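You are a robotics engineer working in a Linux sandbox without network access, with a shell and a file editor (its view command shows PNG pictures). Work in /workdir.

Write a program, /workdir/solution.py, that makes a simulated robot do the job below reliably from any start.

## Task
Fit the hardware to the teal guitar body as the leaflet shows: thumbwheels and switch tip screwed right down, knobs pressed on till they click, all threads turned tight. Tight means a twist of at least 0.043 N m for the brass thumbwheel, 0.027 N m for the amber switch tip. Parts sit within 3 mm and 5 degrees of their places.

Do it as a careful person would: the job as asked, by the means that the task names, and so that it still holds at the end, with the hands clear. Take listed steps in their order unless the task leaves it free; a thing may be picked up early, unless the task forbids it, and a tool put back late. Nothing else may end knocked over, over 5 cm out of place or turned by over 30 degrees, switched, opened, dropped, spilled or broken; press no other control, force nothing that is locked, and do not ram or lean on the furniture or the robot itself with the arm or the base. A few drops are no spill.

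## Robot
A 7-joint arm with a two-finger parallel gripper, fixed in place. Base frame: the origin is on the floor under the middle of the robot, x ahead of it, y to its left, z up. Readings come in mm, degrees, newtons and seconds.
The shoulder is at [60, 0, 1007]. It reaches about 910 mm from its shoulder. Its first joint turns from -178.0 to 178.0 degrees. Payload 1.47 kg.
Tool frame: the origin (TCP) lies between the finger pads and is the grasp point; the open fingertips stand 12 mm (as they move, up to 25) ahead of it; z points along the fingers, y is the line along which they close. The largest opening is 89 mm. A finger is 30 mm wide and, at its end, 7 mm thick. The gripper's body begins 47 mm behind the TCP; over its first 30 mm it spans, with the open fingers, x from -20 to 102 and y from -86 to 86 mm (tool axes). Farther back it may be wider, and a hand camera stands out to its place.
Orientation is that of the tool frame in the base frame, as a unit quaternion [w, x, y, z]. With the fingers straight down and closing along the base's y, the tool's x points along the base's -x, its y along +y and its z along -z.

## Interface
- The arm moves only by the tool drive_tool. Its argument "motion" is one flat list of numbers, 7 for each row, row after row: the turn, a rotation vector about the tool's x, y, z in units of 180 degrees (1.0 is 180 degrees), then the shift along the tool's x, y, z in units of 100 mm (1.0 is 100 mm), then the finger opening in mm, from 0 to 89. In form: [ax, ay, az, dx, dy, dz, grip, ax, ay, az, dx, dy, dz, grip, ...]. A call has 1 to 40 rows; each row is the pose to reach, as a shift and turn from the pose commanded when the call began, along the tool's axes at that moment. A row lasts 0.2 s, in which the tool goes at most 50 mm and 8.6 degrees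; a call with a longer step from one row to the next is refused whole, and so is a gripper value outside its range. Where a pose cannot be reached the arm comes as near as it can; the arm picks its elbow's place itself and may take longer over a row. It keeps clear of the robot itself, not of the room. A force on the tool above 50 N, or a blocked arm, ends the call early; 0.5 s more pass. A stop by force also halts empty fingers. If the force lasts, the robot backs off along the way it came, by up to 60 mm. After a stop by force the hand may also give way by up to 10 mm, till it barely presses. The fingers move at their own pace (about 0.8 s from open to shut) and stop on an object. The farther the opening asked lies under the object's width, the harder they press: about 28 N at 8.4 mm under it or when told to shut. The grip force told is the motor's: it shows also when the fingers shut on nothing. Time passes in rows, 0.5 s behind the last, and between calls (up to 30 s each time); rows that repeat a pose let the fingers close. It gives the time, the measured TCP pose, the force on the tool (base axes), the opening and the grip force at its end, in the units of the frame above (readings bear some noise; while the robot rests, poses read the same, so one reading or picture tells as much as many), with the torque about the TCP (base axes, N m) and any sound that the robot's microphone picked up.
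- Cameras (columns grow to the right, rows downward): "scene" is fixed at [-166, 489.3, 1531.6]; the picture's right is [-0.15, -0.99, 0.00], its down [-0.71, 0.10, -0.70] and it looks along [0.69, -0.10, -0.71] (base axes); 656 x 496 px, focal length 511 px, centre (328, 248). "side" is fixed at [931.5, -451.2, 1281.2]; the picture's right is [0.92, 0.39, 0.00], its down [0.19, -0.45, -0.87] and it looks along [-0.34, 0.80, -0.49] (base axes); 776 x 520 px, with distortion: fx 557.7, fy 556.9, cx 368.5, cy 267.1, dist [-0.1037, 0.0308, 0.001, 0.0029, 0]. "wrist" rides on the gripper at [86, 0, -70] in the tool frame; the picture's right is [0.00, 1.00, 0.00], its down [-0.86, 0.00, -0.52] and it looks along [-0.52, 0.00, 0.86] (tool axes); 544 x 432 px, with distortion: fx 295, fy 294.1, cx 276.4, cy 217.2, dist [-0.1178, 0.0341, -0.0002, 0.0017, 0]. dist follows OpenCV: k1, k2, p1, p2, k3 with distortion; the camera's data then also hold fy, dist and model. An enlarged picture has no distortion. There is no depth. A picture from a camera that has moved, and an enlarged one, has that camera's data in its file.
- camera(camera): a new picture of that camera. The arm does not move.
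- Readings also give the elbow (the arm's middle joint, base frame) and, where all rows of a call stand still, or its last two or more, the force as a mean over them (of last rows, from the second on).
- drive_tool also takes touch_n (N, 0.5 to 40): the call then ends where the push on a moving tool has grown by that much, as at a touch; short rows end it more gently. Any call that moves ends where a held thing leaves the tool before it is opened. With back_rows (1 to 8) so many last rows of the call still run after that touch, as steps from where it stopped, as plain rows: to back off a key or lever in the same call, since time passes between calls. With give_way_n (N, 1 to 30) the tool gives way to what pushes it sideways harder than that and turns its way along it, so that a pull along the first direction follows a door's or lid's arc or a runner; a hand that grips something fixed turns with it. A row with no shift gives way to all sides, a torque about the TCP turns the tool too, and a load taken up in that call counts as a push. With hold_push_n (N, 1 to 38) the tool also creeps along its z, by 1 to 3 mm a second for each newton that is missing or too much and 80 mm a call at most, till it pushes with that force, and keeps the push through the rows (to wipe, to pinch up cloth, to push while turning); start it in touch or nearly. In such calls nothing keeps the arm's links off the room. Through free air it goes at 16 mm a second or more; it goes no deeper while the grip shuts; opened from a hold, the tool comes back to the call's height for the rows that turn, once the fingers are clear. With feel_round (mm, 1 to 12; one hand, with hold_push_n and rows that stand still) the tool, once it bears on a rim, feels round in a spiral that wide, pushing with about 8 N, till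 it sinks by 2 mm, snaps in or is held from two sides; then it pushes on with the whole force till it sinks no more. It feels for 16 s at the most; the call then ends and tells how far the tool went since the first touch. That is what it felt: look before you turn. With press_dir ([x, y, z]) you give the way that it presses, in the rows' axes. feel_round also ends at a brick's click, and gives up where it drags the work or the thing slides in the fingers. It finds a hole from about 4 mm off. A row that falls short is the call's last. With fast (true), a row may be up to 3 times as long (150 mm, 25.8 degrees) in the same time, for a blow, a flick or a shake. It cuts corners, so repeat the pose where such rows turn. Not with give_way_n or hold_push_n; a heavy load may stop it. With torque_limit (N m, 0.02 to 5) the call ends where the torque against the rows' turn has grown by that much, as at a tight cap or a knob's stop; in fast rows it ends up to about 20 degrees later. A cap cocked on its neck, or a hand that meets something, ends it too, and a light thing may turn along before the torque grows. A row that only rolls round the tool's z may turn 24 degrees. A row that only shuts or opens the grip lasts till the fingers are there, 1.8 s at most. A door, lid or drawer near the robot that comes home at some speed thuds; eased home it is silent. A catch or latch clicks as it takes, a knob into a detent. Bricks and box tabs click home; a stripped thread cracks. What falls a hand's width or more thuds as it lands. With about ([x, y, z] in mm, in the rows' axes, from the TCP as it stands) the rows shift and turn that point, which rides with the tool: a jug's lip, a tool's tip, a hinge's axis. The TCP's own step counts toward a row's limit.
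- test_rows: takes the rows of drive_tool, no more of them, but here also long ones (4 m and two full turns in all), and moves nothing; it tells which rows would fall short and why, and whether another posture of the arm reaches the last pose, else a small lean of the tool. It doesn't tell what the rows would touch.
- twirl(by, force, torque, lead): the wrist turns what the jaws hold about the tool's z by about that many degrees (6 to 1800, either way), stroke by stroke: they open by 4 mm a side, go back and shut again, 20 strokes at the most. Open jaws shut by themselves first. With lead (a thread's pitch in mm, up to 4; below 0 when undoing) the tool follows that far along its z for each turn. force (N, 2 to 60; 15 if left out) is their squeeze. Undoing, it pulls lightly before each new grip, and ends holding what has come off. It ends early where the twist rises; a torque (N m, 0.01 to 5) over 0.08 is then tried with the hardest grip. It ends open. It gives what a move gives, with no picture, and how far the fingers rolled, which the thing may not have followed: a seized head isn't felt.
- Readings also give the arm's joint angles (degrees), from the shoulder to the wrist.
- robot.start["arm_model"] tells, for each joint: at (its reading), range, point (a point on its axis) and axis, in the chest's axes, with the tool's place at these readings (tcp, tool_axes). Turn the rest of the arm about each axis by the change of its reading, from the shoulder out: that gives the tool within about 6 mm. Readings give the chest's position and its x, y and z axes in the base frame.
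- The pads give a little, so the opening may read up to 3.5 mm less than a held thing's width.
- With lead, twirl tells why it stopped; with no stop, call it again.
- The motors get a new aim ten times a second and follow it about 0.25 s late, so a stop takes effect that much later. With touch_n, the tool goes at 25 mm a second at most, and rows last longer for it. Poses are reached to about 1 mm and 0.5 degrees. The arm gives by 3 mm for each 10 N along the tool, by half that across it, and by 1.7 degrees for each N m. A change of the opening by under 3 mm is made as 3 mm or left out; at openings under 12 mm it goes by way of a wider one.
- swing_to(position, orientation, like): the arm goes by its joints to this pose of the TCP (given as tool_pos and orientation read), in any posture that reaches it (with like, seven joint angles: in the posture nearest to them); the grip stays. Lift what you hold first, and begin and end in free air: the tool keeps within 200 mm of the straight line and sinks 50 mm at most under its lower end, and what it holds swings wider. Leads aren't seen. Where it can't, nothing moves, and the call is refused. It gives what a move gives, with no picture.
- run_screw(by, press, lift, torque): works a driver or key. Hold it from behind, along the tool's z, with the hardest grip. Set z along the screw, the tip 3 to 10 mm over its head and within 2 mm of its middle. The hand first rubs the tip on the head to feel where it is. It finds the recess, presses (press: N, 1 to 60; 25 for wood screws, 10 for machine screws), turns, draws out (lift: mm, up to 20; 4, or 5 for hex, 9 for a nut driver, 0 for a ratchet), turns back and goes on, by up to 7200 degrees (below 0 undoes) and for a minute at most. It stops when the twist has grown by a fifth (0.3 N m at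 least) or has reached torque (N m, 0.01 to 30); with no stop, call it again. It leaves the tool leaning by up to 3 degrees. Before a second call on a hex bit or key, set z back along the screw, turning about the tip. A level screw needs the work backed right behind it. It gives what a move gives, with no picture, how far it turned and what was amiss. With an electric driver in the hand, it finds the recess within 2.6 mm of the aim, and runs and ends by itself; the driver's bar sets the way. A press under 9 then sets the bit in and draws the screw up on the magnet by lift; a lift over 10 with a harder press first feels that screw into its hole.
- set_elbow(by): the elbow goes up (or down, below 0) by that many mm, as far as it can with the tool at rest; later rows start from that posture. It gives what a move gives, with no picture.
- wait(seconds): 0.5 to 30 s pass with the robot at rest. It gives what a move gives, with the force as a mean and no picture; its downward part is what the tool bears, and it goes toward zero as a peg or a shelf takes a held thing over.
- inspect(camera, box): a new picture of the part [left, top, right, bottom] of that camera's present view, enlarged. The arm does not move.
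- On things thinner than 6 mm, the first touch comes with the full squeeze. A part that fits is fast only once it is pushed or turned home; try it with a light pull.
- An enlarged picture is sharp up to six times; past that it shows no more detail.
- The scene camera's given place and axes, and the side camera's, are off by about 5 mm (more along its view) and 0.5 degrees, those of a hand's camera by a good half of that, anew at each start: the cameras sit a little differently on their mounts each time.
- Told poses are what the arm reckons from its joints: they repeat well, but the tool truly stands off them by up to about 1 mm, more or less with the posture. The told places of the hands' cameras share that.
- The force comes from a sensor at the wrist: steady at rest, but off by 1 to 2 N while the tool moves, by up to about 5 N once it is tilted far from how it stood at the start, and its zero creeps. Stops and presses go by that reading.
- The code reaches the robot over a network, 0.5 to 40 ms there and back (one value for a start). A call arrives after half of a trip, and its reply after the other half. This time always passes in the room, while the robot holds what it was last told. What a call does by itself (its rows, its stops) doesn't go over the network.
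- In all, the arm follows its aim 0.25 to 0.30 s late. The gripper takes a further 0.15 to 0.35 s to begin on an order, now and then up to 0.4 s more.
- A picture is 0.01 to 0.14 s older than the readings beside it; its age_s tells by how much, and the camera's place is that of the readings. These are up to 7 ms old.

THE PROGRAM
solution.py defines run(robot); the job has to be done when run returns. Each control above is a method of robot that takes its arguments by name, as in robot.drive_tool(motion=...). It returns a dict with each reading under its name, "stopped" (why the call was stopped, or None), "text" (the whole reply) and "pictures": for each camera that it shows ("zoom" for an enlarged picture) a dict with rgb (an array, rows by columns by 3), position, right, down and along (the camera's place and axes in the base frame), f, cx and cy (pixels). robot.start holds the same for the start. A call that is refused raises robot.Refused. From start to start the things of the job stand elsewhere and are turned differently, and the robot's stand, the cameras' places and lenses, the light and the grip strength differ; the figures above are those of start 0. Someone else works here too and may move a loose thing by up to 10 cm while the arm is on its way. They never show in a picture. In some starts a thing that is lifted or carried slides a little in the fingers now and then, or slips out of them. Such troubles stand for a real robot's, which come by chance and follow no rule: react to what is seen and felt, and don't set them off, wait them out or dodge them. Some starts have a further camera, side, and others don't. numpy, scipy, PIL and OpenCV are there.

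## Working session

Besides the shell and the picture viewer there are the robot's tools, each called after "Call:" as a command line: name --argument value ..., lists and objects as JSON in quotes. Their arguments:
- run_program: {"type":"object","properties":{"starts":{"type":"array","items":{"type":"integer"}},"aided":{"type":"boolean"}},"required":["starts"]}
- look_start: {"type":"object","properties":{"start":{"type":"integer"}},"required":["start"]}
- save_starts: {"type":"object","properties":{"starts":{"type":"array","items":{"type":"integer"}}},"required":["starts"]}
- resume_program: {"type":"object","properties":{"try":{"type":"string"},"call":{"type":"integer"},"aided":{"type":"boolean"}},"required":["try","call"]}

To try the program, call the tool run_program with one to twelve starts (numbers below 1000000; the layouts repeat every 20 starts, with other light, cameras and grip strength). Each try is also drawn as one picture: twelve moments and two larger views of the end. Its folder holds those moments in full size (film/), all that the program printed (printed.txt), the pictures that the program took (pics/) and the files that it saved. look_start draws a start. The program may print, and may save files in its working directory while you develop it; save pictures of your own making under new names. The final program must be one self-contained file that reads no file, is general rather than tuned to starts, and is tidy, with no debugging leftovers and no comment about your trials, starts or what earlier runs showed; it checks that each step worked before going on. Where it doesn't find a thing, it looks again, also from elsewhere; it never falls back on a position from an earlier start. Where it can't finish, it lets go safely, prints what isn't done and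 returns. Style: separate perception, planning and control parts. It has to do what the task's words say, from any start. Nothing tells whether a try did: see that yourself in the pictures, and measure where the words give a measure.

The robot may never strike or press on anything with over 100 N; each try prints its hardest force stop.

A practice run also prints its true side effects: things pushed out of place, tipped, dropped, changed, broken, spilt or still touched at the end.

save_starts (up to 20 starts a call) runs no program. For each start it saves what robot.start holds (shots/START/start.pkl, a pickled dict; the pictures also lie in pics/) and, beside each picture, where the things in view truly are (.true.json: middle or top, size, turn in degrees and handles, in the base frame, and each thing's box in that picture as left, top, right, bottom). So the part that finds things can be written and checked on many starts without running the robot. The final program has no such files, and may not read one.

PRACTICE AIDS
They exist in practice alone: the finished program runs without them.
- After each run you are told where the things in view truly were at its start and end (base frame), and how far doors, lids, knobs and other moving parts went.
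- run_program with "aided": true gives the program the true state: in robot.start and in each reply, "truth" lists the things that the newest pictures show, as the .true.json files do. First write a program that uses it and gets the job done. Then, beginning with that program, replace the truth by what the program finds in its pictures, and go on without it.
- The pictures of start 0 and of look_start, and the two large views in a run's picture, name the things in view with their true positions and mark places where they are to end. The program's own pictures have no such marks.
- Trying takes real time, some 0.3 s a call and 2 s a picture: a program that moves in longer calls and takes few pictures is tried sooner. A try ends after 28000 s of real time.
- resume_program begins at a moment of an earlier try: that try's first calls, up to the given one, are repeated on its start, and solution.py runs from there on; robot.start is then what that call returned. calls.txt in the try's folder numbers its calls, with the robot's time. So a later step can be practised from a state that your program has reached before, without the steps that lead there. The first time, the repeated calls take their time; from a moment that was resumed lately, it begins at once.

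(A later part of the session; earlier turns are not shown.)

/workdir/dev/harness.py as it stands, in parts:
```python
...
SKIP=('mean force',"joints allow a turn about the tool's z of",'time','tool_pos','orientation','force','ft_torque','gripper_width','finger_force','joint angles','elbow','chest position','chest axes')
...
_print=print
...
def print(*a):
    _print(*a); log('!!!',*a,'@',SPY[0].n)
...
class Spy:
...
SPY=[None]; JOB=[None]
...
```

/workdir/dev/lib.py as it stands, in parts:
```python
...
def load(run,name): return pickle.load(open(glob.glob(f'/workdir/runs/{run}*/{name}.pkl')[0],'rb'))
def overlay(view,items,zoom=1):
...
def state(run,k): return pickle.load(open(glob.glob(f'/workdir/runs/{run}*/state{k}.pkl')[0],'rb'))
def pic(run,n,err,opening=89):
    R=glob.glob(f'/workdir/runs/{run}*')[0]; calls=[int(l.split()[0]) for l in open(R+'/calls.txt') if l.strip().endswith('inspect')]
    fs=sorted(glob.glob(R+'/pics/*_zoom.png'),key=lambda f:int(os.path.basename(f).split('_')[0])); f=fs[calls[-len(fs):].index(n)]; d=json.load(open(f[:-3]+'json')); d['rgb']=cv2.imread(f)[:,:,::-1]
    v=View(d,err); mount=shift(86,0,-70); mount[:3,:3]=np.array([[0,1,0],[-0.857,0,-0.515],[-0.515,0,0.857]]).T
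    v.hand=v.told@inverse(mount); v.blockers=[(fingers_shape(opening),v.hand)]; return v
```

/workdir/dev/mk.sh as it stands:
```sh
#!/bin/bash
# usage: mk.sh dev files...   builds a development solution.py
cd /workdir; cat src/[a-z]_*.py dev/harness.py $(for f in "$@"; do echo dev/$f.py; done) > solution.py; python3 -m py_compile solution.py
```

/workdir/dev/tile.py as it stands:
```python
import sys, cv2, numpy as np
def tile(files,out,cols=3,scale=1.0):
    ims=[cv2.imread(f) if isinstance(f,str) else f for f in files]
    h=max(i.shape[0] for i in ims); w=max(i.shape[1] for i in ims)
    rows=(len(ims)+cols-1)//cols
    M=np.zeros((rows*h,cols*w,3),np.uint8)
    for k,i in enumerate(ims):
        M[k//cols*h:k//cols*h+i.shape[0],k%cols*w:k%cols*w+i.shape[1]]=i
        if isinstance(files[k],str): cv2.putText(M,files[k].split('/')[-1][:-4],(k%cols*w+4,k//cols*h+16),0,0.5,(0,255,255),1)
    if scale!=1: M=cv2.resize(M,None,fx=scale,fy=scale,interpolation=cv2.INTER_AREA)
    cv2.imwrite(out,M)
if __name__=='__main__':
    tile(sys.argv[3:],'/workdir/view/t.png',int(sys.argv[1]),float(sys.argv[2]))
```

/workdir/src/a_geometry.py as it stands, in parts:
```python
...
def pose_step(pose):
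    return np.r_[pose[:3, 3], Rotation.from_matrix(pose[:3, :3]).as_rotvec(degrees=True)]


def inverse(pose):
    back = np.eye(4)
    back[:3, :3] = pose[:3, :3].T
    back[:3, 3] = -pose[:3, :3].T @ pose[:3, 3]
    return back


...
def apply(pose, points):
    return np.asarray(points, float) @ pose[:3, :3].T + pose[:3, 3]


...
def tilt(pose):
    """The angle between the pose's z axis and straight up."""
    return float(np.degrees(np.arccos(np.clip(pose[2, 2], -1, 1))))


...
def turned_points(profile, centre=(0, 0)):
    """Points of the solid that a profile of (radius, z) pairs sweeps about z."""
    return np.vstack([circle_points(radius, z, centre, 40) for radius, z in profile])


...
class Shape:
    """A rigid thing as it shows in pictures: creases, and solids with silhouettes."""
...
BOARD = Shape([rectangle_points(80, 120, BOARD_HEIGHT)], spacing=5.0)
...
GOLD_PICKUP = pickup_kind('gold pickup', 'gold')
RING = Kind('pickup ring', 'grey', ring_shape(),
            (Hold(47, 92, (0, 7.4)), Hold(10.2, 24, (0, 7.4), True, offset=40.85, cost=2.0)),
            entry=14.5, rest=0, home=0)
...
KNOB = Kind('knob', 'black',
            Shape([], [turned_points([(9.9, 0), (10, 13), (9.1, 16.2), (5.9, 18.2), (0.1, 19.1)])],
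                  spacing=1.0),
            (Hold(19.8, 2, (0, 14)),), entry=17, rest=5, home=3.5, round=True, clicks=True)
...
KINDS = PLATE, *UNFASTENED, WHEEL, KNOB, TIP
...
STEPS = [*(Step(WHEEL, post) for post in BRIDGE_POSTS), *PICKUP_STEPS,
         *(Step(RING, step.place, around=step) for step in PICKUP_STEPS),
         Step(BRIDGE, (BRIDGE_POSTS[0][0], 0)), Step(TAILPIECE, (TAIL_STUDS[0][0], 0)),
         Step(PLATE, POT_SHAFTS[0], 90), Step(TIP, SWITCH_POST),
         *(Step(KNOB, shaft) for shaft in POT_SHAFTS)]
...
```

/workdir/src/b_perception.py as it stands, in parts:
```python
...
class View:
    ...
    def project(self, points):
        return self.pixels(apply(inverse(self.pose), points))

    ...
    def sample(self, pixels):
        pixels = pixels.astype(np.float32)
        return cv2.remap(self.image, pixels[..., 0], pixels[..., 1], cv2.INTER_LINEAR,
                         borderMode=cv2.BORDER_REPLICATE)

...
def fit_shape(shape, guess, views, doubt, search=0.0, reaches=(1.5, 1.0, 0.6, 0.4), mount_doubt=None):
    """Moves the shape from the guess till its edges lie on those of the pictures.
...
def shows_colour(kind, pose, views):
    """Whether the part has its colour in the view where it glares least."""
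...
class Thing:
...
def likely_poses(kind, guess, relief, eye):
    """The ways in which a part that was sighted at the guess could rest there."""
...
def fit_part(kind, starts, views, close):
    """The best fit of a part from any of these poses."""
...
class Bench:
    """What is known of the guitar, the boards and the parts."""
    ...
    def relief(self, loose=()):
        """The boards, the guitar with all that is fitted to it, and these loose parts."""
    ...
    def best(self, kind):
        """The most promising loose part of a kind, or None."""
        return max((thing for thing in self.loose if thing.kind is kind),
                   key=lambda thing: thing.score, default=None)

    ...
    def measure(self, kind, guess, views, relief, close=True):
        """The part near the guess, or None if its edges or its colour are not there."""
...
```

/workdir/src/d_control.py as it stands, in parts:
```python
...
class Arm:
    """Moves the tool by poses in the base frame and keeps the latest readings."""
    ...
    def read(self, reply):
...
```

```bash
cd /workdir && dev/L 021_start46 545 700 160 -q | grep -v '^round' | grep -vE '^(plan|=====|seat)'
```

```text
measured plate(-303.4,-81.4,-25.3 t0 s0.99)
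  T 552 plate 236,441,771 y-39 t0
  T 553 plate 325,356,783 y-144 t0
[553] drive 28r g26.0 t1096.7 p[332.3,344.5,836.6] F[0.1,0.6,-0.6] T-0.01 w25.7/0.1 ['stopped in row 18: the held thing left the tool']
!!! Trying again: the part slipped out of the fingers. @ 553
examine plate(-180.6,-81.1,1.4 t0 s0.96) plate(-180.8,-81.3,1.3 t0 s0.97)
measured plate(-180.2,-82.0,0.8 t0 s0.96)
  T 566 plate 325,356,798 y-144 t0
  T 567 plate 373,277,816 y136 t0
held [ 0.7 -0.29 -0.13 0.14 -0.01 0.02] 0.91 [ 0.7 -0.31 -0.16 0.13 -0.03 0.02] 0.91
track [-0.14 -0.13 -0.04 0. -0. 0.1 ] 0.49
  T 570 plate 382,269,805 y136 t0
  T 575 plate 382,269,786 y136 t0
[575] drive 12r g26.0 touch_n=5 t1131.8 p[382.0,268.6,809.7] F[-0.1,-0.2,-0.1] T-0.02 w31.9/16.3 ['stopped in row 12: touch']
[577] drive 3r g26.0 touch_n=5 t1134.0 p[382.0,268.7,809.7] F[-0.1,0.0,0.0] T0.01 w31.9/16.4 ['stopped in row 3: touch']
left 2.26
  T 579 plate 382,268,784 y137 t0
track [-0.62 -0.21 -0.07 0. -0. -0.02] 0.46
check [-0.72 -1.62 -0.84 -0.01 0.04 0.29] 0.94
STATE 9 call 581 cpu 130
examine tip(-233.2,-8.1,-27.5 t91 s0.85) tip(-231.8,-10.7,-27.4 t90 s0.94)
measured tip(-232.6,-10.8,-28.0 t92 s0.88)
  T 590 tip 335,443,768 y-96 t89
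  T 591 tip 473,445,802 y130 t87
  T 593 tip 473,445,788 y134 t88
[593] drive 12r g6.4 touch_n=5 t1171.8 p[474.8,446.8,809.0] F[-0.3,0.0,-0.6] T-0.01 w12.5/16.6 ['stopped in row 11: touch']
[595] drive 5r g6.4 touch_n=5 t1174.1 p[474.0,446.5,809.1] F[-0.2,-0.1,-0.3] T0.0 w12.5/17.0 ['stopped in row 4: touch']
examine tip(-133.9,85.8,6.0 t90 s1.00) tip(-134.4,85.4,6.2 t90 s0.99)
measured tip(-134.6,85.1,5.9 t90 s0.98)
  T 607 tip 472,445,803 y135 t88
  T 608 tip 409,226,822 y73 t2
held [ 0.28 0.02 -0.37 -0.12 0. -0. ] 0.87 [ 0.27 0.09 -0.35 -0.15 0.02 -0. ] 0.91
track [ 0.99 0.23 -0.01 0. -0. -0.06] 0.60
  T 611 tip 417,234,812 y73 t2
  T 615 tip 418,236,812 y72 t2
  T 616 tip 418,235,809 y72 t1
[616] drive 7r g6.4 touch_n=5 t1206.9 p[432.1,249.0,821.0] F[0.7,1.8,-1.2] T0.07 w12.0/17.7 ['stopped in row 5: touch']
[618] drive 5r g6.4 touch_n=5 t1209.0 p[431.9,248.6,820.5] F[0.7,1.4,-1.2] T0.07 w12.0/17.3 ['stopped in row 3: touch']
[620] drive 5r g6.4 touch_n=5 t1211.2 p[432.3,248.4,820.2] F[0.7,1.3,-1.3] T0.07 w12.0/17.6 ['stopped in row 3: touch']
left 6.96
  T 622 tip 418,233,802 y70 t0
[622] drive 3r g6.4 hold_push_n=8 feel_round=4 t1215.6 p[432.3,247.1,812.9] F[0.9,1.9,-1.2] T0.11 w12.0/17.0 ['the tool went since the first touch: [0.3, -1.6, 
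left after feeling -0.53
track [-0.19 0.5 -0. 0. -0. -0.02] 0.76
check [ 0.68 0.03 0.66 -0.2 5.98 0. ] 0.59
track [ 0.39 0.44 -0.02 0. -0. -0.02] 0.74
check [ 0.72 -0.27 3.47 2.47 4.74 0.01] 0.64
!!! Trying again: the switch tip does not sit in its place. @ 630
track [-0.56 0.08 -0.02 0. -0. 0.05] 0.74
check [ 0.35 0.1 6.52 -1.52 3.67 0. ] 0.53
examine tip(-28.0,-105.7,23.5 t5 s0.64) tip(-27.8,-105.9,20.0 t0 s0.96)
measured tip(-27.4,-106.2,20.3 t0 s0.97)
  T 644 tip 419,233,802 y67 t1
  T 645 tip 419,233,816 y67 t1
  T 646 tip 407,229,823 y22 t1
held [-0.08 -0.48 0.18 0.73 0.02 0. ] 0.78 [-0.08 -0.43 -0.18 4.47 0.02 -0. ] 0.95
track [ 0.46 -1.04 -0.03 0. -0. -0.07] 0.64
  T 649 tip 418,235,812 y21 t4
  T 654 tip 418,236,809 y21 t4
[654] drive 7r g6.4 touch_n=5 t1259.9 p[419.2,236.6,821.8] F[0.0,0.4,-0.3] T0.01 w12.0/16.9 ['stopped in row 4: touch']
[656] drive 6r g6.4 touch_n=5 t1262.0 p[419.5,236.6,821.8] F[0.1,0.5,-0.7] T0.0 w12.0/16.9 ['stopped in row 3: touch']
left 7.63
  T 658 tip 418,233,802 y16 t0
[658] drive 3r g6.4 hold_push_n=8 feel_round=4 t1267.9 p[419.0,233.4,813.7] F[0.8,0.4,-0.2] T0.01 w12.0/16.6 ['the tool went since the first touch: [-0.5, -3.0,
[660] drive 2r g6.4 touch_n=5 t1270.3 p[419.0,233.4,813.8] F[0.0,0.1,-0.8] T0.01 w12.0/16.2 ['stopped in row 2: touch']
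left after feeling -0.36
track [-0.08 -0.38 -0.03 0. -0. -0.02] 0.70
check [ 0.69 -0.08 1.22 0.79 6.12 -0. ] 0.49
track [-0.33 1.15 -0.02 0. -0. 0.06] 0.74
check [ 0.32 0.03 7.08 -0.7 2.96 0. ] 0.60
!!! Trying again: the switch tip does not sit in its place. @ 666
track [ 0.42 -0.62 -0.04 0. -0. -0.02] 0.52
check [ 0.6 -0.36 0.62 2.88 5.54 -0. ] 0.58
examine tip(-29.6,-104.2,27.1 t3 s0.61) tip(-28.0,-105.9,20.0 t0 s0.95)
measured tip(-28.0,-105.9,20.0 t0 s0.95)
  T 681 body 521,277,781 y-44 t3 | pickup 511,288,791 y-43 t3 | ring 512,289,794 y-43 t3 | pickup 572,229,791 y-43 t3 | ring 573,229,794 y-43 t3 | bridge 474,324,807 y-
  T 682 body 510,272,786 y-44 t5 | pickup 501,283,796 y-44 t5 | ring 502,284,799 y-44 t5 | pickup 561,224,795 y-44 t5 | ring 562,224,798 y-44 t5 | bridge 464,320,811 y-
held [ 0.12 0.67 -0.08 -0.17 -0. 0. ] 0.66 [ 0.11 0.13 0.96 -8.75 0. -0.04] 0.89
track [-0.03 5.34 -0.01 0. -0. -0.24] 0.13
  T 686 body 460,242,773 y-41 t0 | pickup 449,252,783 y-41 t0 | ring 449,251,786 y-41 t0 | pickup 513,196,783 y-41 t0 | ring 514,195,786 y-41 t0 | bridge 410,286,798 y-
[686] drive 4r g6.4 t1310.4 p[406.8,228.3,982.1] F[-0.9,0.0,-0.5] T0.0 w3.1/0.0 ['heard: thud', 'stopped in row 4: the held thing left the tool']
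!!! Trying again: the part slipped out of the fingers. @ 686
track [-1.64 1.82 -0. 0. 0. -0.05] 0.09
check [ 0.05 -0.01 -0.23 -0.01 0.21 0. ] 0.07
!!! Trying again: the arm did not get where it was sent. @ 693
examine tip(-223.8,-200.2,-35.7 t90 s0.62) None
```

```bash
cd /workdir && dev/L 021_start46 0 141 150 -q | grep -vE '^(round|=====|\[.*stopped in row .*touch)' | cut -c1-150; cd runs/021_start46; ls | grep -E '^o0(0[0-3]|1[2-6])' | tr '\n' ' '
```

```text
overview (array([516.92, 292.26, 789.52, 0. , 0. , -44.1 ]), 0.82)
  T 6 leafle 816,524,873 y-50 t0 | board 766,62,744 y-47 t0
fingers [ 0.11 -3.23 7.08 -0. -0.01 0.03] 0.50
guitar [518.41 293.68 782.18 0. -0. -44.26] 0.60
board 0.91
board 0.90
survey 2 ring(296.9,-51.1,-30.4 t0 s0.88) ring(376.8,-54.5,-30.4 t0 s0.86) pickub(282.3,53.4,-21.1 t0 s0.82) pickug(381.8,65.2,-20.9 t0 s0.80) bridg(-
STATE 0 call 18 cpu 22
examine thumb(-354.1,6.1,-24.6 t0 s0.92) thumb(-354.5,5.9,-24.5 t0 s1.00)
plan w20 f-3.0 c0.8 o32/32 p-0/0 r-6/-7 at [268.56 545.3 777.18]
measured thumb(-354.3,5.8,-24.8 t0 s0.98)
plan w20 f-3.0 c0.9 o32/32 p0/0 r-6/-7 at [268.7 545.1 776.85]
  T 26 tip 335,442,754 y-96 t89
  T 27 thumbw 268,545,771 y-38 t0
  T 28 thumbw 498,347,816 y-67 t0
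held [-0.55 -0.62 0.01 0.27 -0.01 0. ] 0.98 [-0.54 -0.69 -0.05 0.23 -0.02 0. ] 0.98
track [ 0.15 -0.05 -0.03 0. -0. 0.05] 0.84
seat [ 0.01 -0.01 -0.03 0. -0. 0.01] 0.85
  T 31 thumbw 507,357,812 y-67 t0
  T 32 thumbw 507,357,791 y-67 t0
left -1.13
track [ 0.01 -0.33 -0.02 0. -0. -0.02] 0.94
check [ 0.03 0.02 -0.96 0.13 -0.18 -0. ] 0.99
  T 49 thumbw 507,356,789 y29 t0
[61] drive 14r g14.0 hold_push_n=3 torque_limit=0.05 t133.6 p[506.9,356.4,809.6] F[-0.1,0.0,0.2] T-0.07 w18.5/18.5 ['stopped in row 4: the torque grew
track [-0.15 0.47 -0.05 0. 0. 0.07] 0.90
check [ 0.01 -0.01 -0.03 0.22 0.12 0. ] 0.96
STATE 1 call 69 cpu 23
examine thumb(-274.4,14.3,-24.5 t0 s0.83) thumb(-274.6,14.0,-24.5 t0 s1.00)
plan w20 f-3.0 c0.9 o32/32 p0/0 r31/7 at [331.24 495.05 777.08]
measured thumb(-274.7,13.7,-24.2 t0 s0.97)
plan w20 f-3.0 c0.8 o32/32 p0/0 r31/7 at [330.9 494.9 777.33]
  T 78 thumbw 331,495,771 y-39 t0
  T 79 thumbw 446,298,816 y-37 t0
held [ 0.16 0.11 -0.12 0.59 -0. -0. ] 0.98 [ 0.15 -0.32 -0.52 0.26 -0.01 -0. ] 0.98
track [ 0.34 -0.83 -0.03 0. -0. -0.12] 0.82
seat [ 0.01 -0.03 -0.02 0. -0. -0.01] 0.84
  T 82 thumbw 455,303,811 y-37 t1
  T 84 thumbw 455,303,791 y-38 t0
left -0.20
track [-0.03 -0.12 -0.01 0. -0. -0.01] 0.91
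check [-0.07 0.06 -0.83 -0.06 -0.24 -0. ] 0.97
  T 101 thumbw 455,303,789 y44 t0
[113] drive 14r g14.0 hold_push_n=3 torque_limit=0.05 t239.6 p[455.2,302.7,809.2] F[-0.5,1.8,0.1] T-0.07 w18.5/14.2 ['stopped in row 4: the torque gre
track [-0.66 0.77 -0.04 0. 0. 0.22] 0.88
check [-0.02 -0.02 0.1 0.19 0.08 0. ] 0.99
STATE 2 call 120 cpu 25
examine pickub(282.9,52.6,-20.9 t0 s0.82) pickub(282.6,52.0,-20.8 t0 s0.87)
plan w38 f15.0 c0.8 o50/50 p-0/0 r56/-13 at [757.3 134.69 787.08]
measured pickub(281.3,51.7,-21.8 t0 s0.93)
plan w38 f15.0 c0.8 o50/50 p-0/0 r56/-13 at [756.19 135.3 786.05]
  T 129 pickup 757,134,775 y-135 t0
  T 130 pickup 510,285,828 y-44 t0
held [ 0.51 -0.57 -0.3 -0.09 0.03 0.01] 0.92 [ 0.49 -0.71 -0.42 -0.14 0.07 0.03] 0.93
track [ 0.59 -0.94 -0.07 0. -0. -0. ] 0.88
seat [-0.04 -0.06 0. 0. -0. 0.02] 0.80
  T 133 pickup 520,293,800 y-44 t0
  T 135 pickup 518,294,799 y-44 t0
  T 138 pickup 518,294,793 y-44 t1
left 8.94
o0020_examine0.jpg o0023_take0.jpg o0023_take1.jpg o0029_held0.jpg o0030_track0.jpg o0036_check0.jpg o0036_track0.jpg o0120_check0.jpg o0120_track0.jpg o0122_examine0.jpg o0125_take0.jpg o0125_take1.jpg o0131_held0.jpg o0132_track0.jpg o0148_check0.jpg o0148_track0.jpg o0150_examine0.jpg o0153_take0.jpg o0153_take1.jpg o0159_held0.jpg o0160_track0.jpg 
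```

```bash
cd /workdir && grep -h 'out of reach\|blocked' runs/021_start4[16]/log.txt | sed -E 's/t[0-9.]+ p/p/; s/F\[[^]]*\] T[^ ]* w[^ ]*//; s/out of reach, approached as far as the arm can://' | cut -c1-200; cat >> dev/lib.py <<'E'
def bench_of(run,k):
    d=state(run,k); b=Bench(d['G']); b.boards=d['boards']; b.obstacles=d['obst']; b.loose=[Thing(KINDS[i],p,s) for i,p,s in d['loose']]; b.fitted={STEPS[i]:p for i,p in d['fitted'].items()}
    b.error=d['error']; return b
def desc(b,t):
    if not t: return t
    m=apply(inverse(b.guitar),t.middle); return f"{t.kind.name}({m[0]:.1f},{m[1]:.1f},{m[2]:.1f} t{tilt(t.pose):.0f} s{t.score:.2f})"
def sheet(ims,n=3,path='/tmp/m.png',w=500):
    ims=[cv2.resize(i,(w,w*432//544),interpolation=cv2.INTER_AREA) for i in ims]
    while len(ims)%n: ims.append(ims[0]*0)
    cv2.imwrite(path,np.vstack([np.hstack(ims[k:k+n]) for k in range(0,len(ims),n)]))
E
cat > dev/t30.py <<'E'
exec(open('/workdir/dev/lib.py').read())
ims=[]
b=bench_of('021_start41',3); v1=pic('021_start41',159,b.error); v2=pic('021_start41',162,b.error,50)
seen=b.measure(GOLD_PICKUP,b.best(GOLD_PICKUP).pose,[v1],b.relief()); print(desc(b,seen))
starts=likely_poses(GOLD_PICKUP,seen.pose,b.relief(),v2.eye); print([ (np.round(pose_step(inverse(seen.pose)@s),1)) for s in starts])
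f=fit_part(GOLD_PICKUP,starts,[v1,v2],True); print(f.score,f.seen,pose_step(inverse(seen.pose)@f.pose),shows_colour(GOLD_PICKUP,f.pose,[v1,v2]))
for v in (v1,v2):
    pts=apply(f.pose,GOLD_PICKUP.shape.core); print(np.median(v.sample(v.project(pts)[None])[0],axis=0))
ims.append(overlay(v2,[(GOLD_PICKUP.shape,f.pose)]))
b=bench_of('021_start42',11); t=b.best(KNOB); v=pic('021_start42',443,b.error); r=b.measure(KNOB,t.pose,[v],b.relief()); print(desc(b,r)); ims.append(overlay(v,[(KNOB.shape,r.pose)]))
b=bench_of('021_start45',5); t=b.best(RING); v=pic('021_start45',194,b.error); st=likely_poses(RING,t.pose,b.relief(),v.eye); f=fit_part(RING,st,[v],True); print(f.score,f.seen,[round(tilt(s)) for s in st]); ims.append(overlay(v,[(RING.shape,f.pose),(BOARD,b.boards[0])]))
sheet(ims)
E
python3 dev/t30.py
```

```text
   [653] drive 6r g89.0 p[344.9,305.2,911.7]  q[175,36,-115,158,1,14,55] [" row 3 (row 3: the arm would meet the robot's body; short by 14.0 mm and 1.0 degrees)"]
   [655] drive 5r g59.0 p[345.1,305.5,912.7]  q[176,36,-115,158,1,14,55] [" row 1 (row 1: the arm would meet the robot's body; short by 11.0 mm and 0.0 degrees)"]
   [700] drive 6r g89.0 p[483.9,-360.1,913.4]  q[-31,70,-61,26,-125,-96,135] [' row 3 (row 3: joint 6 at its end (1 is at the shoulder); short by 22.0 mm and 2.0 degrees)']
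   [702] drive 5r g59.0 p[482.9,-360.2,927.2]  q[-31,68,-60,28,-125,-96,134] [' row 2 (row 2: joint 6 at its end (1 is at the shoulder); short by 11.0 mm and 1.0 degrees)']
   [703] drive 12r g89.0 p[484.1,-364.7,922.6]  q[-32,69,-60,25,-125,-96,142] [' row 3 (row 3: joint 6 at its end (1 is at the shoulder); short by 10.0 mm and 8.0 degrees)']
   [705] drive 5r g59.0 p[483.0,-362.8,934.7]  q[-31,68,-60,27,-126,-96,142] [' row 2 (row 2: joint 6 at its end (1 is at the shoulder); short by 13.0 mm and 0.0 degrees)']
   [762] drive 8r g89.0 p[434.5,-496.6,922.2]  q[-48,70,-66,28,-105,-86,125] [' row 6 (row 6: the arm is stretched; short by 9.0 mm and 0.0 degrees)']
   [764] drive 5r g59.0 p[434.5,-495.3,928.7]  q[-48,69,-66,27,-104,-86,126] [' row 1 (row 1: the arm is stretched; short by 7.0 mm and 0.0 degrees)']
   [777] drive 6r g89.0 p[307.5,299.1,913.7]  q[121,115,-126,143,-85,-95,158] [" row 4 (row 4: the arm would meet the robot's body; short by 12.0 mm and 1.0 degrees)"]
   [794] drive 8r g89.0 p[413.5,480.6,919.1]  q[63,68,-57,26,-127,-86,167] [' row 6 (row 6: the arm is stretched; short by 15.0 mm and 1.0 degrees)']
   [795] drive 2r g89.0 p[411.9,478.7,929.6]  q[64,70,-71,28,-113,-90,165] [' row 1 (row 1: joint 6 at its end (1 is at the shoulder); short by 30.0 mm and 0.0 degrees)']
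   [248] drive 16r g89.0 p[308.1,375.1,913.5]  q[175,32,-108,153,-1,12,53] [" row 13 (row 13: the arm would meet the robot's body; short by 22.0 mm and 3.0 degrees)"]
   [250] drive 5r g50.0 p[308.2,375.0,913.5]  q[175,32,-108,153,-1,12,53] [" row 1 (row 1: the arm would meet the robot's body; short by 12.0 mm and 0.0 degrees)"]
   [693] drive 10r g89.0 p[258.1,324.7,886.2]  q[175,36,-116,149,46,48,-33] [" row 7 (row 7: the arm would meet the robot's body; short by 19.0 mm and 3.0 degrees)"]
   [695] drive 5r g24.0 p[258.3,324.9,886.1]  q[175,36,-116,148,46,48,-33] [" row 1 (row 1: the arm would meet the robot's body; short by 12.0 mm and 0.0 degrees)"]
   [769] drive 22r g89.0 p[619.2,385.9,966.2]  q[175,-67,-89,72,-84,92,68] [' row 11 (row 11: joint 1 at its end (1 is at the shoulder); short by 29.0 mm and 3.0 degrees)']
   [771] drive 5r g24.0 p[619.5,384.4,972.1]  q[175,-67,-89,71,-83,92,67] [' row 1 (row 1: joint 1 at its end (1 is at the shoulder); short by 8.0 mm and 0.0 degrees)']
   [791] drive 16r g89.0 p[293.0,384.6,923.3]  q[175,34,-113,148,68,29,-49] [" row 14 (row 14: the arm would meet the robot's body; short by 22.0 mm and 3.0 degrees)"]
   [793] drive 5r g24.0 p[292.8,384.7,923.3]  q[175,34,-113,148,68,29,-49] [" row 1 (row 1: the arm would meet the robot's body; short by 13.0 mm and 0.0 degrees)"]
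gold pickup(359.3,93.0,-20.9 t0 s0.81)
[array([ 0. , -0.1,  0.2,  0. , -0. , -0. ]), array([  0. , -10.1,   0.2,   0. ,  -0. ,  -0. ]), array([ 0. ,  9.9,  0.2,  0. , -0. , -0. ])]
0.8890993519520889 1.0 [ 0.23  0.85 -0.74  0.   -0.   -0.15] False
[215.14 152.57  45.16]
[125.18  98.98  59.26]
knob(-371.3,10.2,-24.5 t0 s0.53)
0.38913709016973197 1.0 [9, 12, 9]
```

View /tmp/m.png

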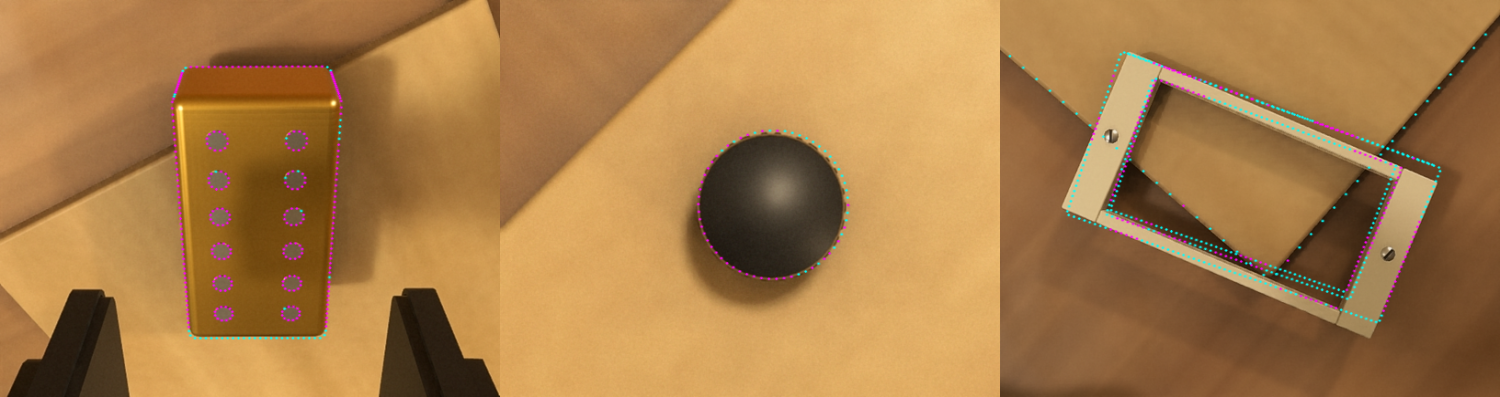

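```bash
cd /workdir && cat > dev/x1.py <<'E'

def bare(robot,grip):
    r=SPY[0]=Spy(robot); r.start=dict(r.start); r.start.setdefault('arm_model',pickle.load(open('/workdir/shots/0/start.pkl','rb'))['arm_model'])
    arm=Arm(r); arm.grip=grip; return arm
def run(robot):
    arm=bare(robot,32.0)
    for push in (8,12,16):
        r=robot.drive_tool(motion=[0,0,0,0,0,0,32.0]*8,hold_push_n=push,give_way_n=1)
        _print(r['time'],r['tool_pos'],r['orientation'],r['force'],r['ft_torque'],[l for l in r['text'].split('\n') if l.split(':')[0] not in SKIP],[ (t['centre'],t['tilt']) for t in (r['truth']['things'] if isinstance(r['truth'],dict) else r['truth'])[:2]])
    robot.drive_tool(motion=[0,0,0,0,0,0,50.0]*3+[0,0,0,0,0,-0.3,50.0,0,0,0,0,0,-0.6,50.0])
    for by in (-100,300,300):
        r=robot.set_elbow(by=by); _print(r['time'],r['tool_pos'],r['joint angles'],r['elbow'],[l for l in r['text'].split('\n') if l.split(':')[0] not in SKIP])
E
dev/mk.sh x1; dev/L 021_start46 133 142 300
```

```text
  T 133 pickup 520,293,800 y-44 t0
[133] drive 6r g32.0 t272.2 p[519.6,293.2,825.9] F[-0.4,0.2,-1.6] T0.0 w37.9/16.7 q[33,24,0,109,0,46,-13]
[134] drive 3r g32.0 t273.4 p[519.3,293.8,825.0] F[-0.4,0.2,-1.6] T0.0 w37.9/16.6 q[32,24,0,110,0,46,-14]
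  T 135 pickup 518,294,799 y-44 t0
[135] drive 3r g32.0 t274.5 p[518.2,293.9,825.6] F[0.1,0.4,-1.4] T0.0 w37.9/16.1 q[33,24,0,110,-1,46,-13]
[136] drive 3r g32.0 t275.7 p[519.0,294.2,825.1] F[-0.2,0.2,-1.5] T0.0 w37.9/16.8 q[32,24,0,109,-1,46,-13]
[137] drive 3r g32.0 t276.9 p[518.9,294.0,825.8] F[0.0,-0.2,-1.5] T0.0 w37.9/16.8 q[32,24,0,110,0,46,-13]
  T 138 pickup 518,294,793 y-44 t1
[138] drive 9r g32.0 touch_n=5 t278.4 p[518.2,293.8,819.4] F[-1.2,-0.3,-0.8] T-0.01 w37.9/16.8 q[32,24,0,110,0,45,-13] ['stopped in row 5: touch']
[139] wait t279.5 p[518.5,293.8,819.6] F[-1.0,-0.7,-1.0] T-0.02 w37.9/16.4 q[32,24,0,110,0,45,-13]
[140] drive 6r g32.0 touch_n=5 t280.6 p[518.1,293.7,819.2] F[-1.4,-0.5,-0.6] T-0.01 w37.9/16.4 q[32,24,0,110,0,45,-13] ['stopped in row 3: touch']
[141] wait t281.7 p[518.2,293.7,819.2] F[-1.1,-0.4,-0.8] T-0.01 w37.9/16.8 q[32,24,0,110,0,45,-13]
left 8.94
  T 142 body 525,275,773 y-44 t0 | pickup 514,284,783 y-43 t0 | thumbw 503,347,789 y-66 t0 | thumbw 452,294,789 y-37 t0
[142] drive 3r g32.0 hold_push_n=8 feel_round=4 t298.4 p[513.4,283.3,806.6] F[8.2,4.6,5.8] T-0.15 w37.9/16.4 q[30,24,2,114,0,40,-15] ['the tool went since the first touch: [-5.3, -9.7, -2.6]']
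```

Call:
resume_program --try "021_start46" --call 141 --aided true

```text
start 46: the program ran to its end; ended at 296 s after 7 calls; force stops 0; side effects: none; picture: runs/022_start46/film.png
truly, at the start (base frame, mm): teal guitar body middle [528.0, 284.0, 773.0], turned -44.0 degrees; black bridge pickup middle [758.0, 135.0, 761.0], turned -135.0 degrees; cream pickup ring middle [695.0, 50.0, 752.0], turned -47.0 degrees; gold neck pickup middle [837.0, 74.0, 761.0], turned -47.0 degrees; cream pickup ring middle [750.0, -8.0, 752.0], turned -47.0 degrees; six-saddle bridge middle [327.0, 555.0, 755.0], turned 51.0 degrees; black tailpiece middle [400.0, 505.0, 752.0], turned 132.0 degrees; white control plate middle [236.0, 441.0, 757.0], turned -39.0 degrees; brass thumbwheel middle [268.0, 545.0, 757.0], turned -39.0 degrees; black dome knob middle [227.0, 517.0, 757.0], turned -39.0 degrees; brass thumbwheel middle [331.0, 495.0, 757.0], turned -39.0 degrees; black dome knob middle [270.0, 483.0, 757.0], turned -39.0 degrees; amber switch tip middle [336.0, 445.0, 754.0], turned -125.0 degrees; hardware board middle [292.0, 511.0, 750.0], turned -39.0 degrees
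truly, at the end (base frame, mm): teal guitar body middle [528.0, 284.0, 773.0], turned -44.0 degrees; black bridge pickup middle [519.0, 294.0, 783.0], turned -44.0 degrees; cream pickup ring middle [695.0, 50.0, 752.0], turned -47.0 degrees; gold neck pickup middle [837.0, 74.0, 761.0], turned -47.0 degrees; cream pickup ring middle [750.0, -8.0, 752.0], turned -47.0 degrees; six-saddle bridge middle [327.0, 555.0, 755.0], turned 51.0 degrees; black tailpiece middle [400.0, 505.0, 752.0], turned 132.0 degrees; white control plate middle [236.0, 441.0, 757.0], turned -39.0 degrees; brass thumbwheel middle [507.0, 356.0, 789.0], turned -67.0 degrees; black dome knob middle [227.0, 517.0, 757.0], turned -39.0 degrees; brass thumbwheel middle [455.0, 303.0, 789.0], turned -38.0 degrees; black dome knob middle [270.0, 483.0, 757.0], turned -39.0 degrees; amber switch tip middle [335.0, 442.0, 754.0], turned -96.0 degrees; hardware board middle [292.0, 511.0, 750.0], turned -39.0 degrees; pickup board middle [766.0, 62.0, 744.0], turned -47.0 degrees; guitar hardware leaflet middle [816.0, 524.0, 873.0], turned -50.0 degrees
283.8 [518.3, 293.3, 808.7] [-0.001, 0.921, 0.391, 0.004] [1.0, 0.3, 3.7] [-0.04, 0.08, -0.02] [] [([528.0, 284.0, 773.0], 0), ([519.0, 294.0, 783.0], 0)]
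286.0 [518.5, 293.4, 808.5] [-0.001, 0.92, 0.391, 0.0] [-1.2, -0.4, 11.3] [0.13, -0.04, 0.01] [] [([528.0, 284.0, 773.0], 0), ([519.0, 294.0, 783.0], 0)]
288.2 [518.4, 293.6, 808.3] [0.003, 0.92, 0.391, -0.001] [1.0, 0.3, 13.0] [0.02, -0.01, 0.01] [] [([528.0, 284.0, 773.0], 0), ([519.0, 294.0, 783.0], 0)]
293.2 [515.1, 291.8, 857.1] [-27.0, 56.5, 79.6, 103.3, -57.9, 75.4, 22.6] [306.0, -66.8, 1161.1] []
294.8 [514.8, 292.3, 858.0] [4.4, 24.6, 31.8, 107.1, -16.0, 54.2, -2.3] [220.1, 40.0, 1255.1] ['out of reach, approached as far as the arm can: row 1']
295.9 [515.0, 291.5, 856.8] [18.7, 22.2, 15.5, 107.4, -7.7, 53.0, -7.9] [204.2, 64.0, 1259.0] ['out of reach, approached as far as the arm can: row 1']
```

```bash
cd /workdir && cat > dev/t31.py <<'E'
exec(open('/workdir/dev/lib.py').read())
import re
cases=[]
for run in ('020_start4','021_start40','021_start42','021_start43','021_start45'):
    R=glob.glob(f'/workdir/runs/{run}')[0]
    for k in (10,11):
        try: b=bench_of(run,k); n0=state(run,k)['n']
        except Exception: continue
        ex=sorted(int(os.path.basename(f)[1:5]) for f in glob.glob(R+'/o*_examine0.jpg')); ex=[e for e in ex if e>n0][0]
        t=b.best(KNOB); v=pic(run,ex,b.error); r=b.measure(KNOB,t.pose,[v],b.relief())
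        if not r or tilt(r.pose)>5: continue
        cases.append((v,r.pose))
        tk=[e for e in sorted(int(os.path.basename(f)[1:5]) for f in glob.glob(R+'/o*_take0.jpg')) if e>ex]
        if tk and tk[0]-ex<6: cases.append((pic(run,tk[0],b.error,32),r.pose))
print(len(cases))
def sc(prof):
    sh=Shape([],[turned_points(prof)],spacing=1.0)
    return np.array([fit_shape(sh,p,[v],(4,4,0.2,.05,.05,.01),4,(2,1.3,.8,.5)).score for v,p in cases])
for prof in ([(9.9,0),(10,13),(9.1,16.2),(5.9,18.2),(0.1,19.1)],[(9.9,0),(9.7,13),(8.9,16.2),(5.9,18.2),(0.1,19.1)],[(10,0),(9.5,13),(8.8,16.2),(5.9,18.2),(0.1,19.1)],[(9.7,0),(9.7,13),(8.9,16.2),(5.9,18.2),(0.1,19.1)],[(9.8,0),(9.8,13),(8.9,16.2),(5.9,18.2),(0.1,19.1)],[(9.8,0),(9.6,14),(8.9,16.4),(5.9,18.4),(0.1,19.3)]):
    s=sc(prof); print(prof,round(s.mean(),3),s)
b=bench_of('021_start41',3); v=pic('021_start41',187,b.error,38)
b=bench_of('021_start41',0); 
R='021_start41'; calls=[int(l.split()[0]) for l in open(f'/workdir/runs/{R}/calls.txt') if l.strip().endswith('inspect')]; print(calls[:12])
ims=[]
for n in (calls[0],205):
    v=pic(R,n,b.error); im=v.image[:,:,::-1].astype(np.uint8).copy(); im=cv2.resize(im,None,fx=2,fy=2)
    for z,c in ((0,(255,0,255)),(-16,(0,255,255))):
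        P=apply(b.guitar,np.array([(115,-28,z),(184,-28,z),(184,28,z),(115,28,z)],float)); cv2.polylines(im,[np.int32(v.project(P)*2)],True,c,1)
    ims.append(im)
sheet(ims,2,w=750)
E
python3 dev/t31.py
```

```text
17
[(9.9, 0), (10, 13), (9.1, 16.2), (5.9, 18.2), (0.1, 19.1)] 0.795 [0.94 0.99 0.62 0.96 0.59 1.   0.61 0.99 0.53 0.61 0.94 0.61 0.99 0.58 0.96 0.6  0.97]
[(9.9, 0), (9.7, 13), (8.9, 16.2), (5.9, 18.2), (0.1, 19.1)] 0.858 [0.89 0.81 0.95 0.89 0.93 0.78 0.93 0.84 0.97 0.91 0.74 0.87 0.78 0.89 0.72 0.88 0.79]
[(10, 0), (9.5, 13), (8.8, 16.2), (5.9, 18.2), (0.1, 19.1)] 0.869 [0.9  0.78 0.99 0.83 0.98 0.79 0.98 0.78 0.96 0.99 0.7  0.97 0.7  0.96 0.71 0.99 0.76]
[(9.7, 0), (9.7, 13), (8.9, 16.2), (5.9, 18.2), (0.1, 19.1)] 0.796 [0.92 0.58 0.95 0.73 0.93 0.65 0.93 0.69 0.97 0.91 0.59 0.87 0.68 0.89 0.67 0.88 0.7 ]
[(9.8, 0), (9.8, 13), (8.9, 16.2), (5.9, 18.2), (0.1, 19.1)] 0.803 [0.92 0.8  0.8  0.84 0.82 0.8  0.83 0.78 0.78 0.88 0.72 0.87 0.67 0.9  0.66 0.84 0.72]
[(9.8, 0), (9.6, 14), (8.9, 16.4), (5.9, 18.4), (0.1, 19.3)] 0.862 [0.94 0.77 0.88 0.87 0.97 0.77 0.93 0.85 0.97 0.95 0.7  0.98 0.77 0.9  0.73 0.88 0.77]
[5, 7, 8, 9, 10, 14, 16, 17, 18, 19, 21, 23]
```

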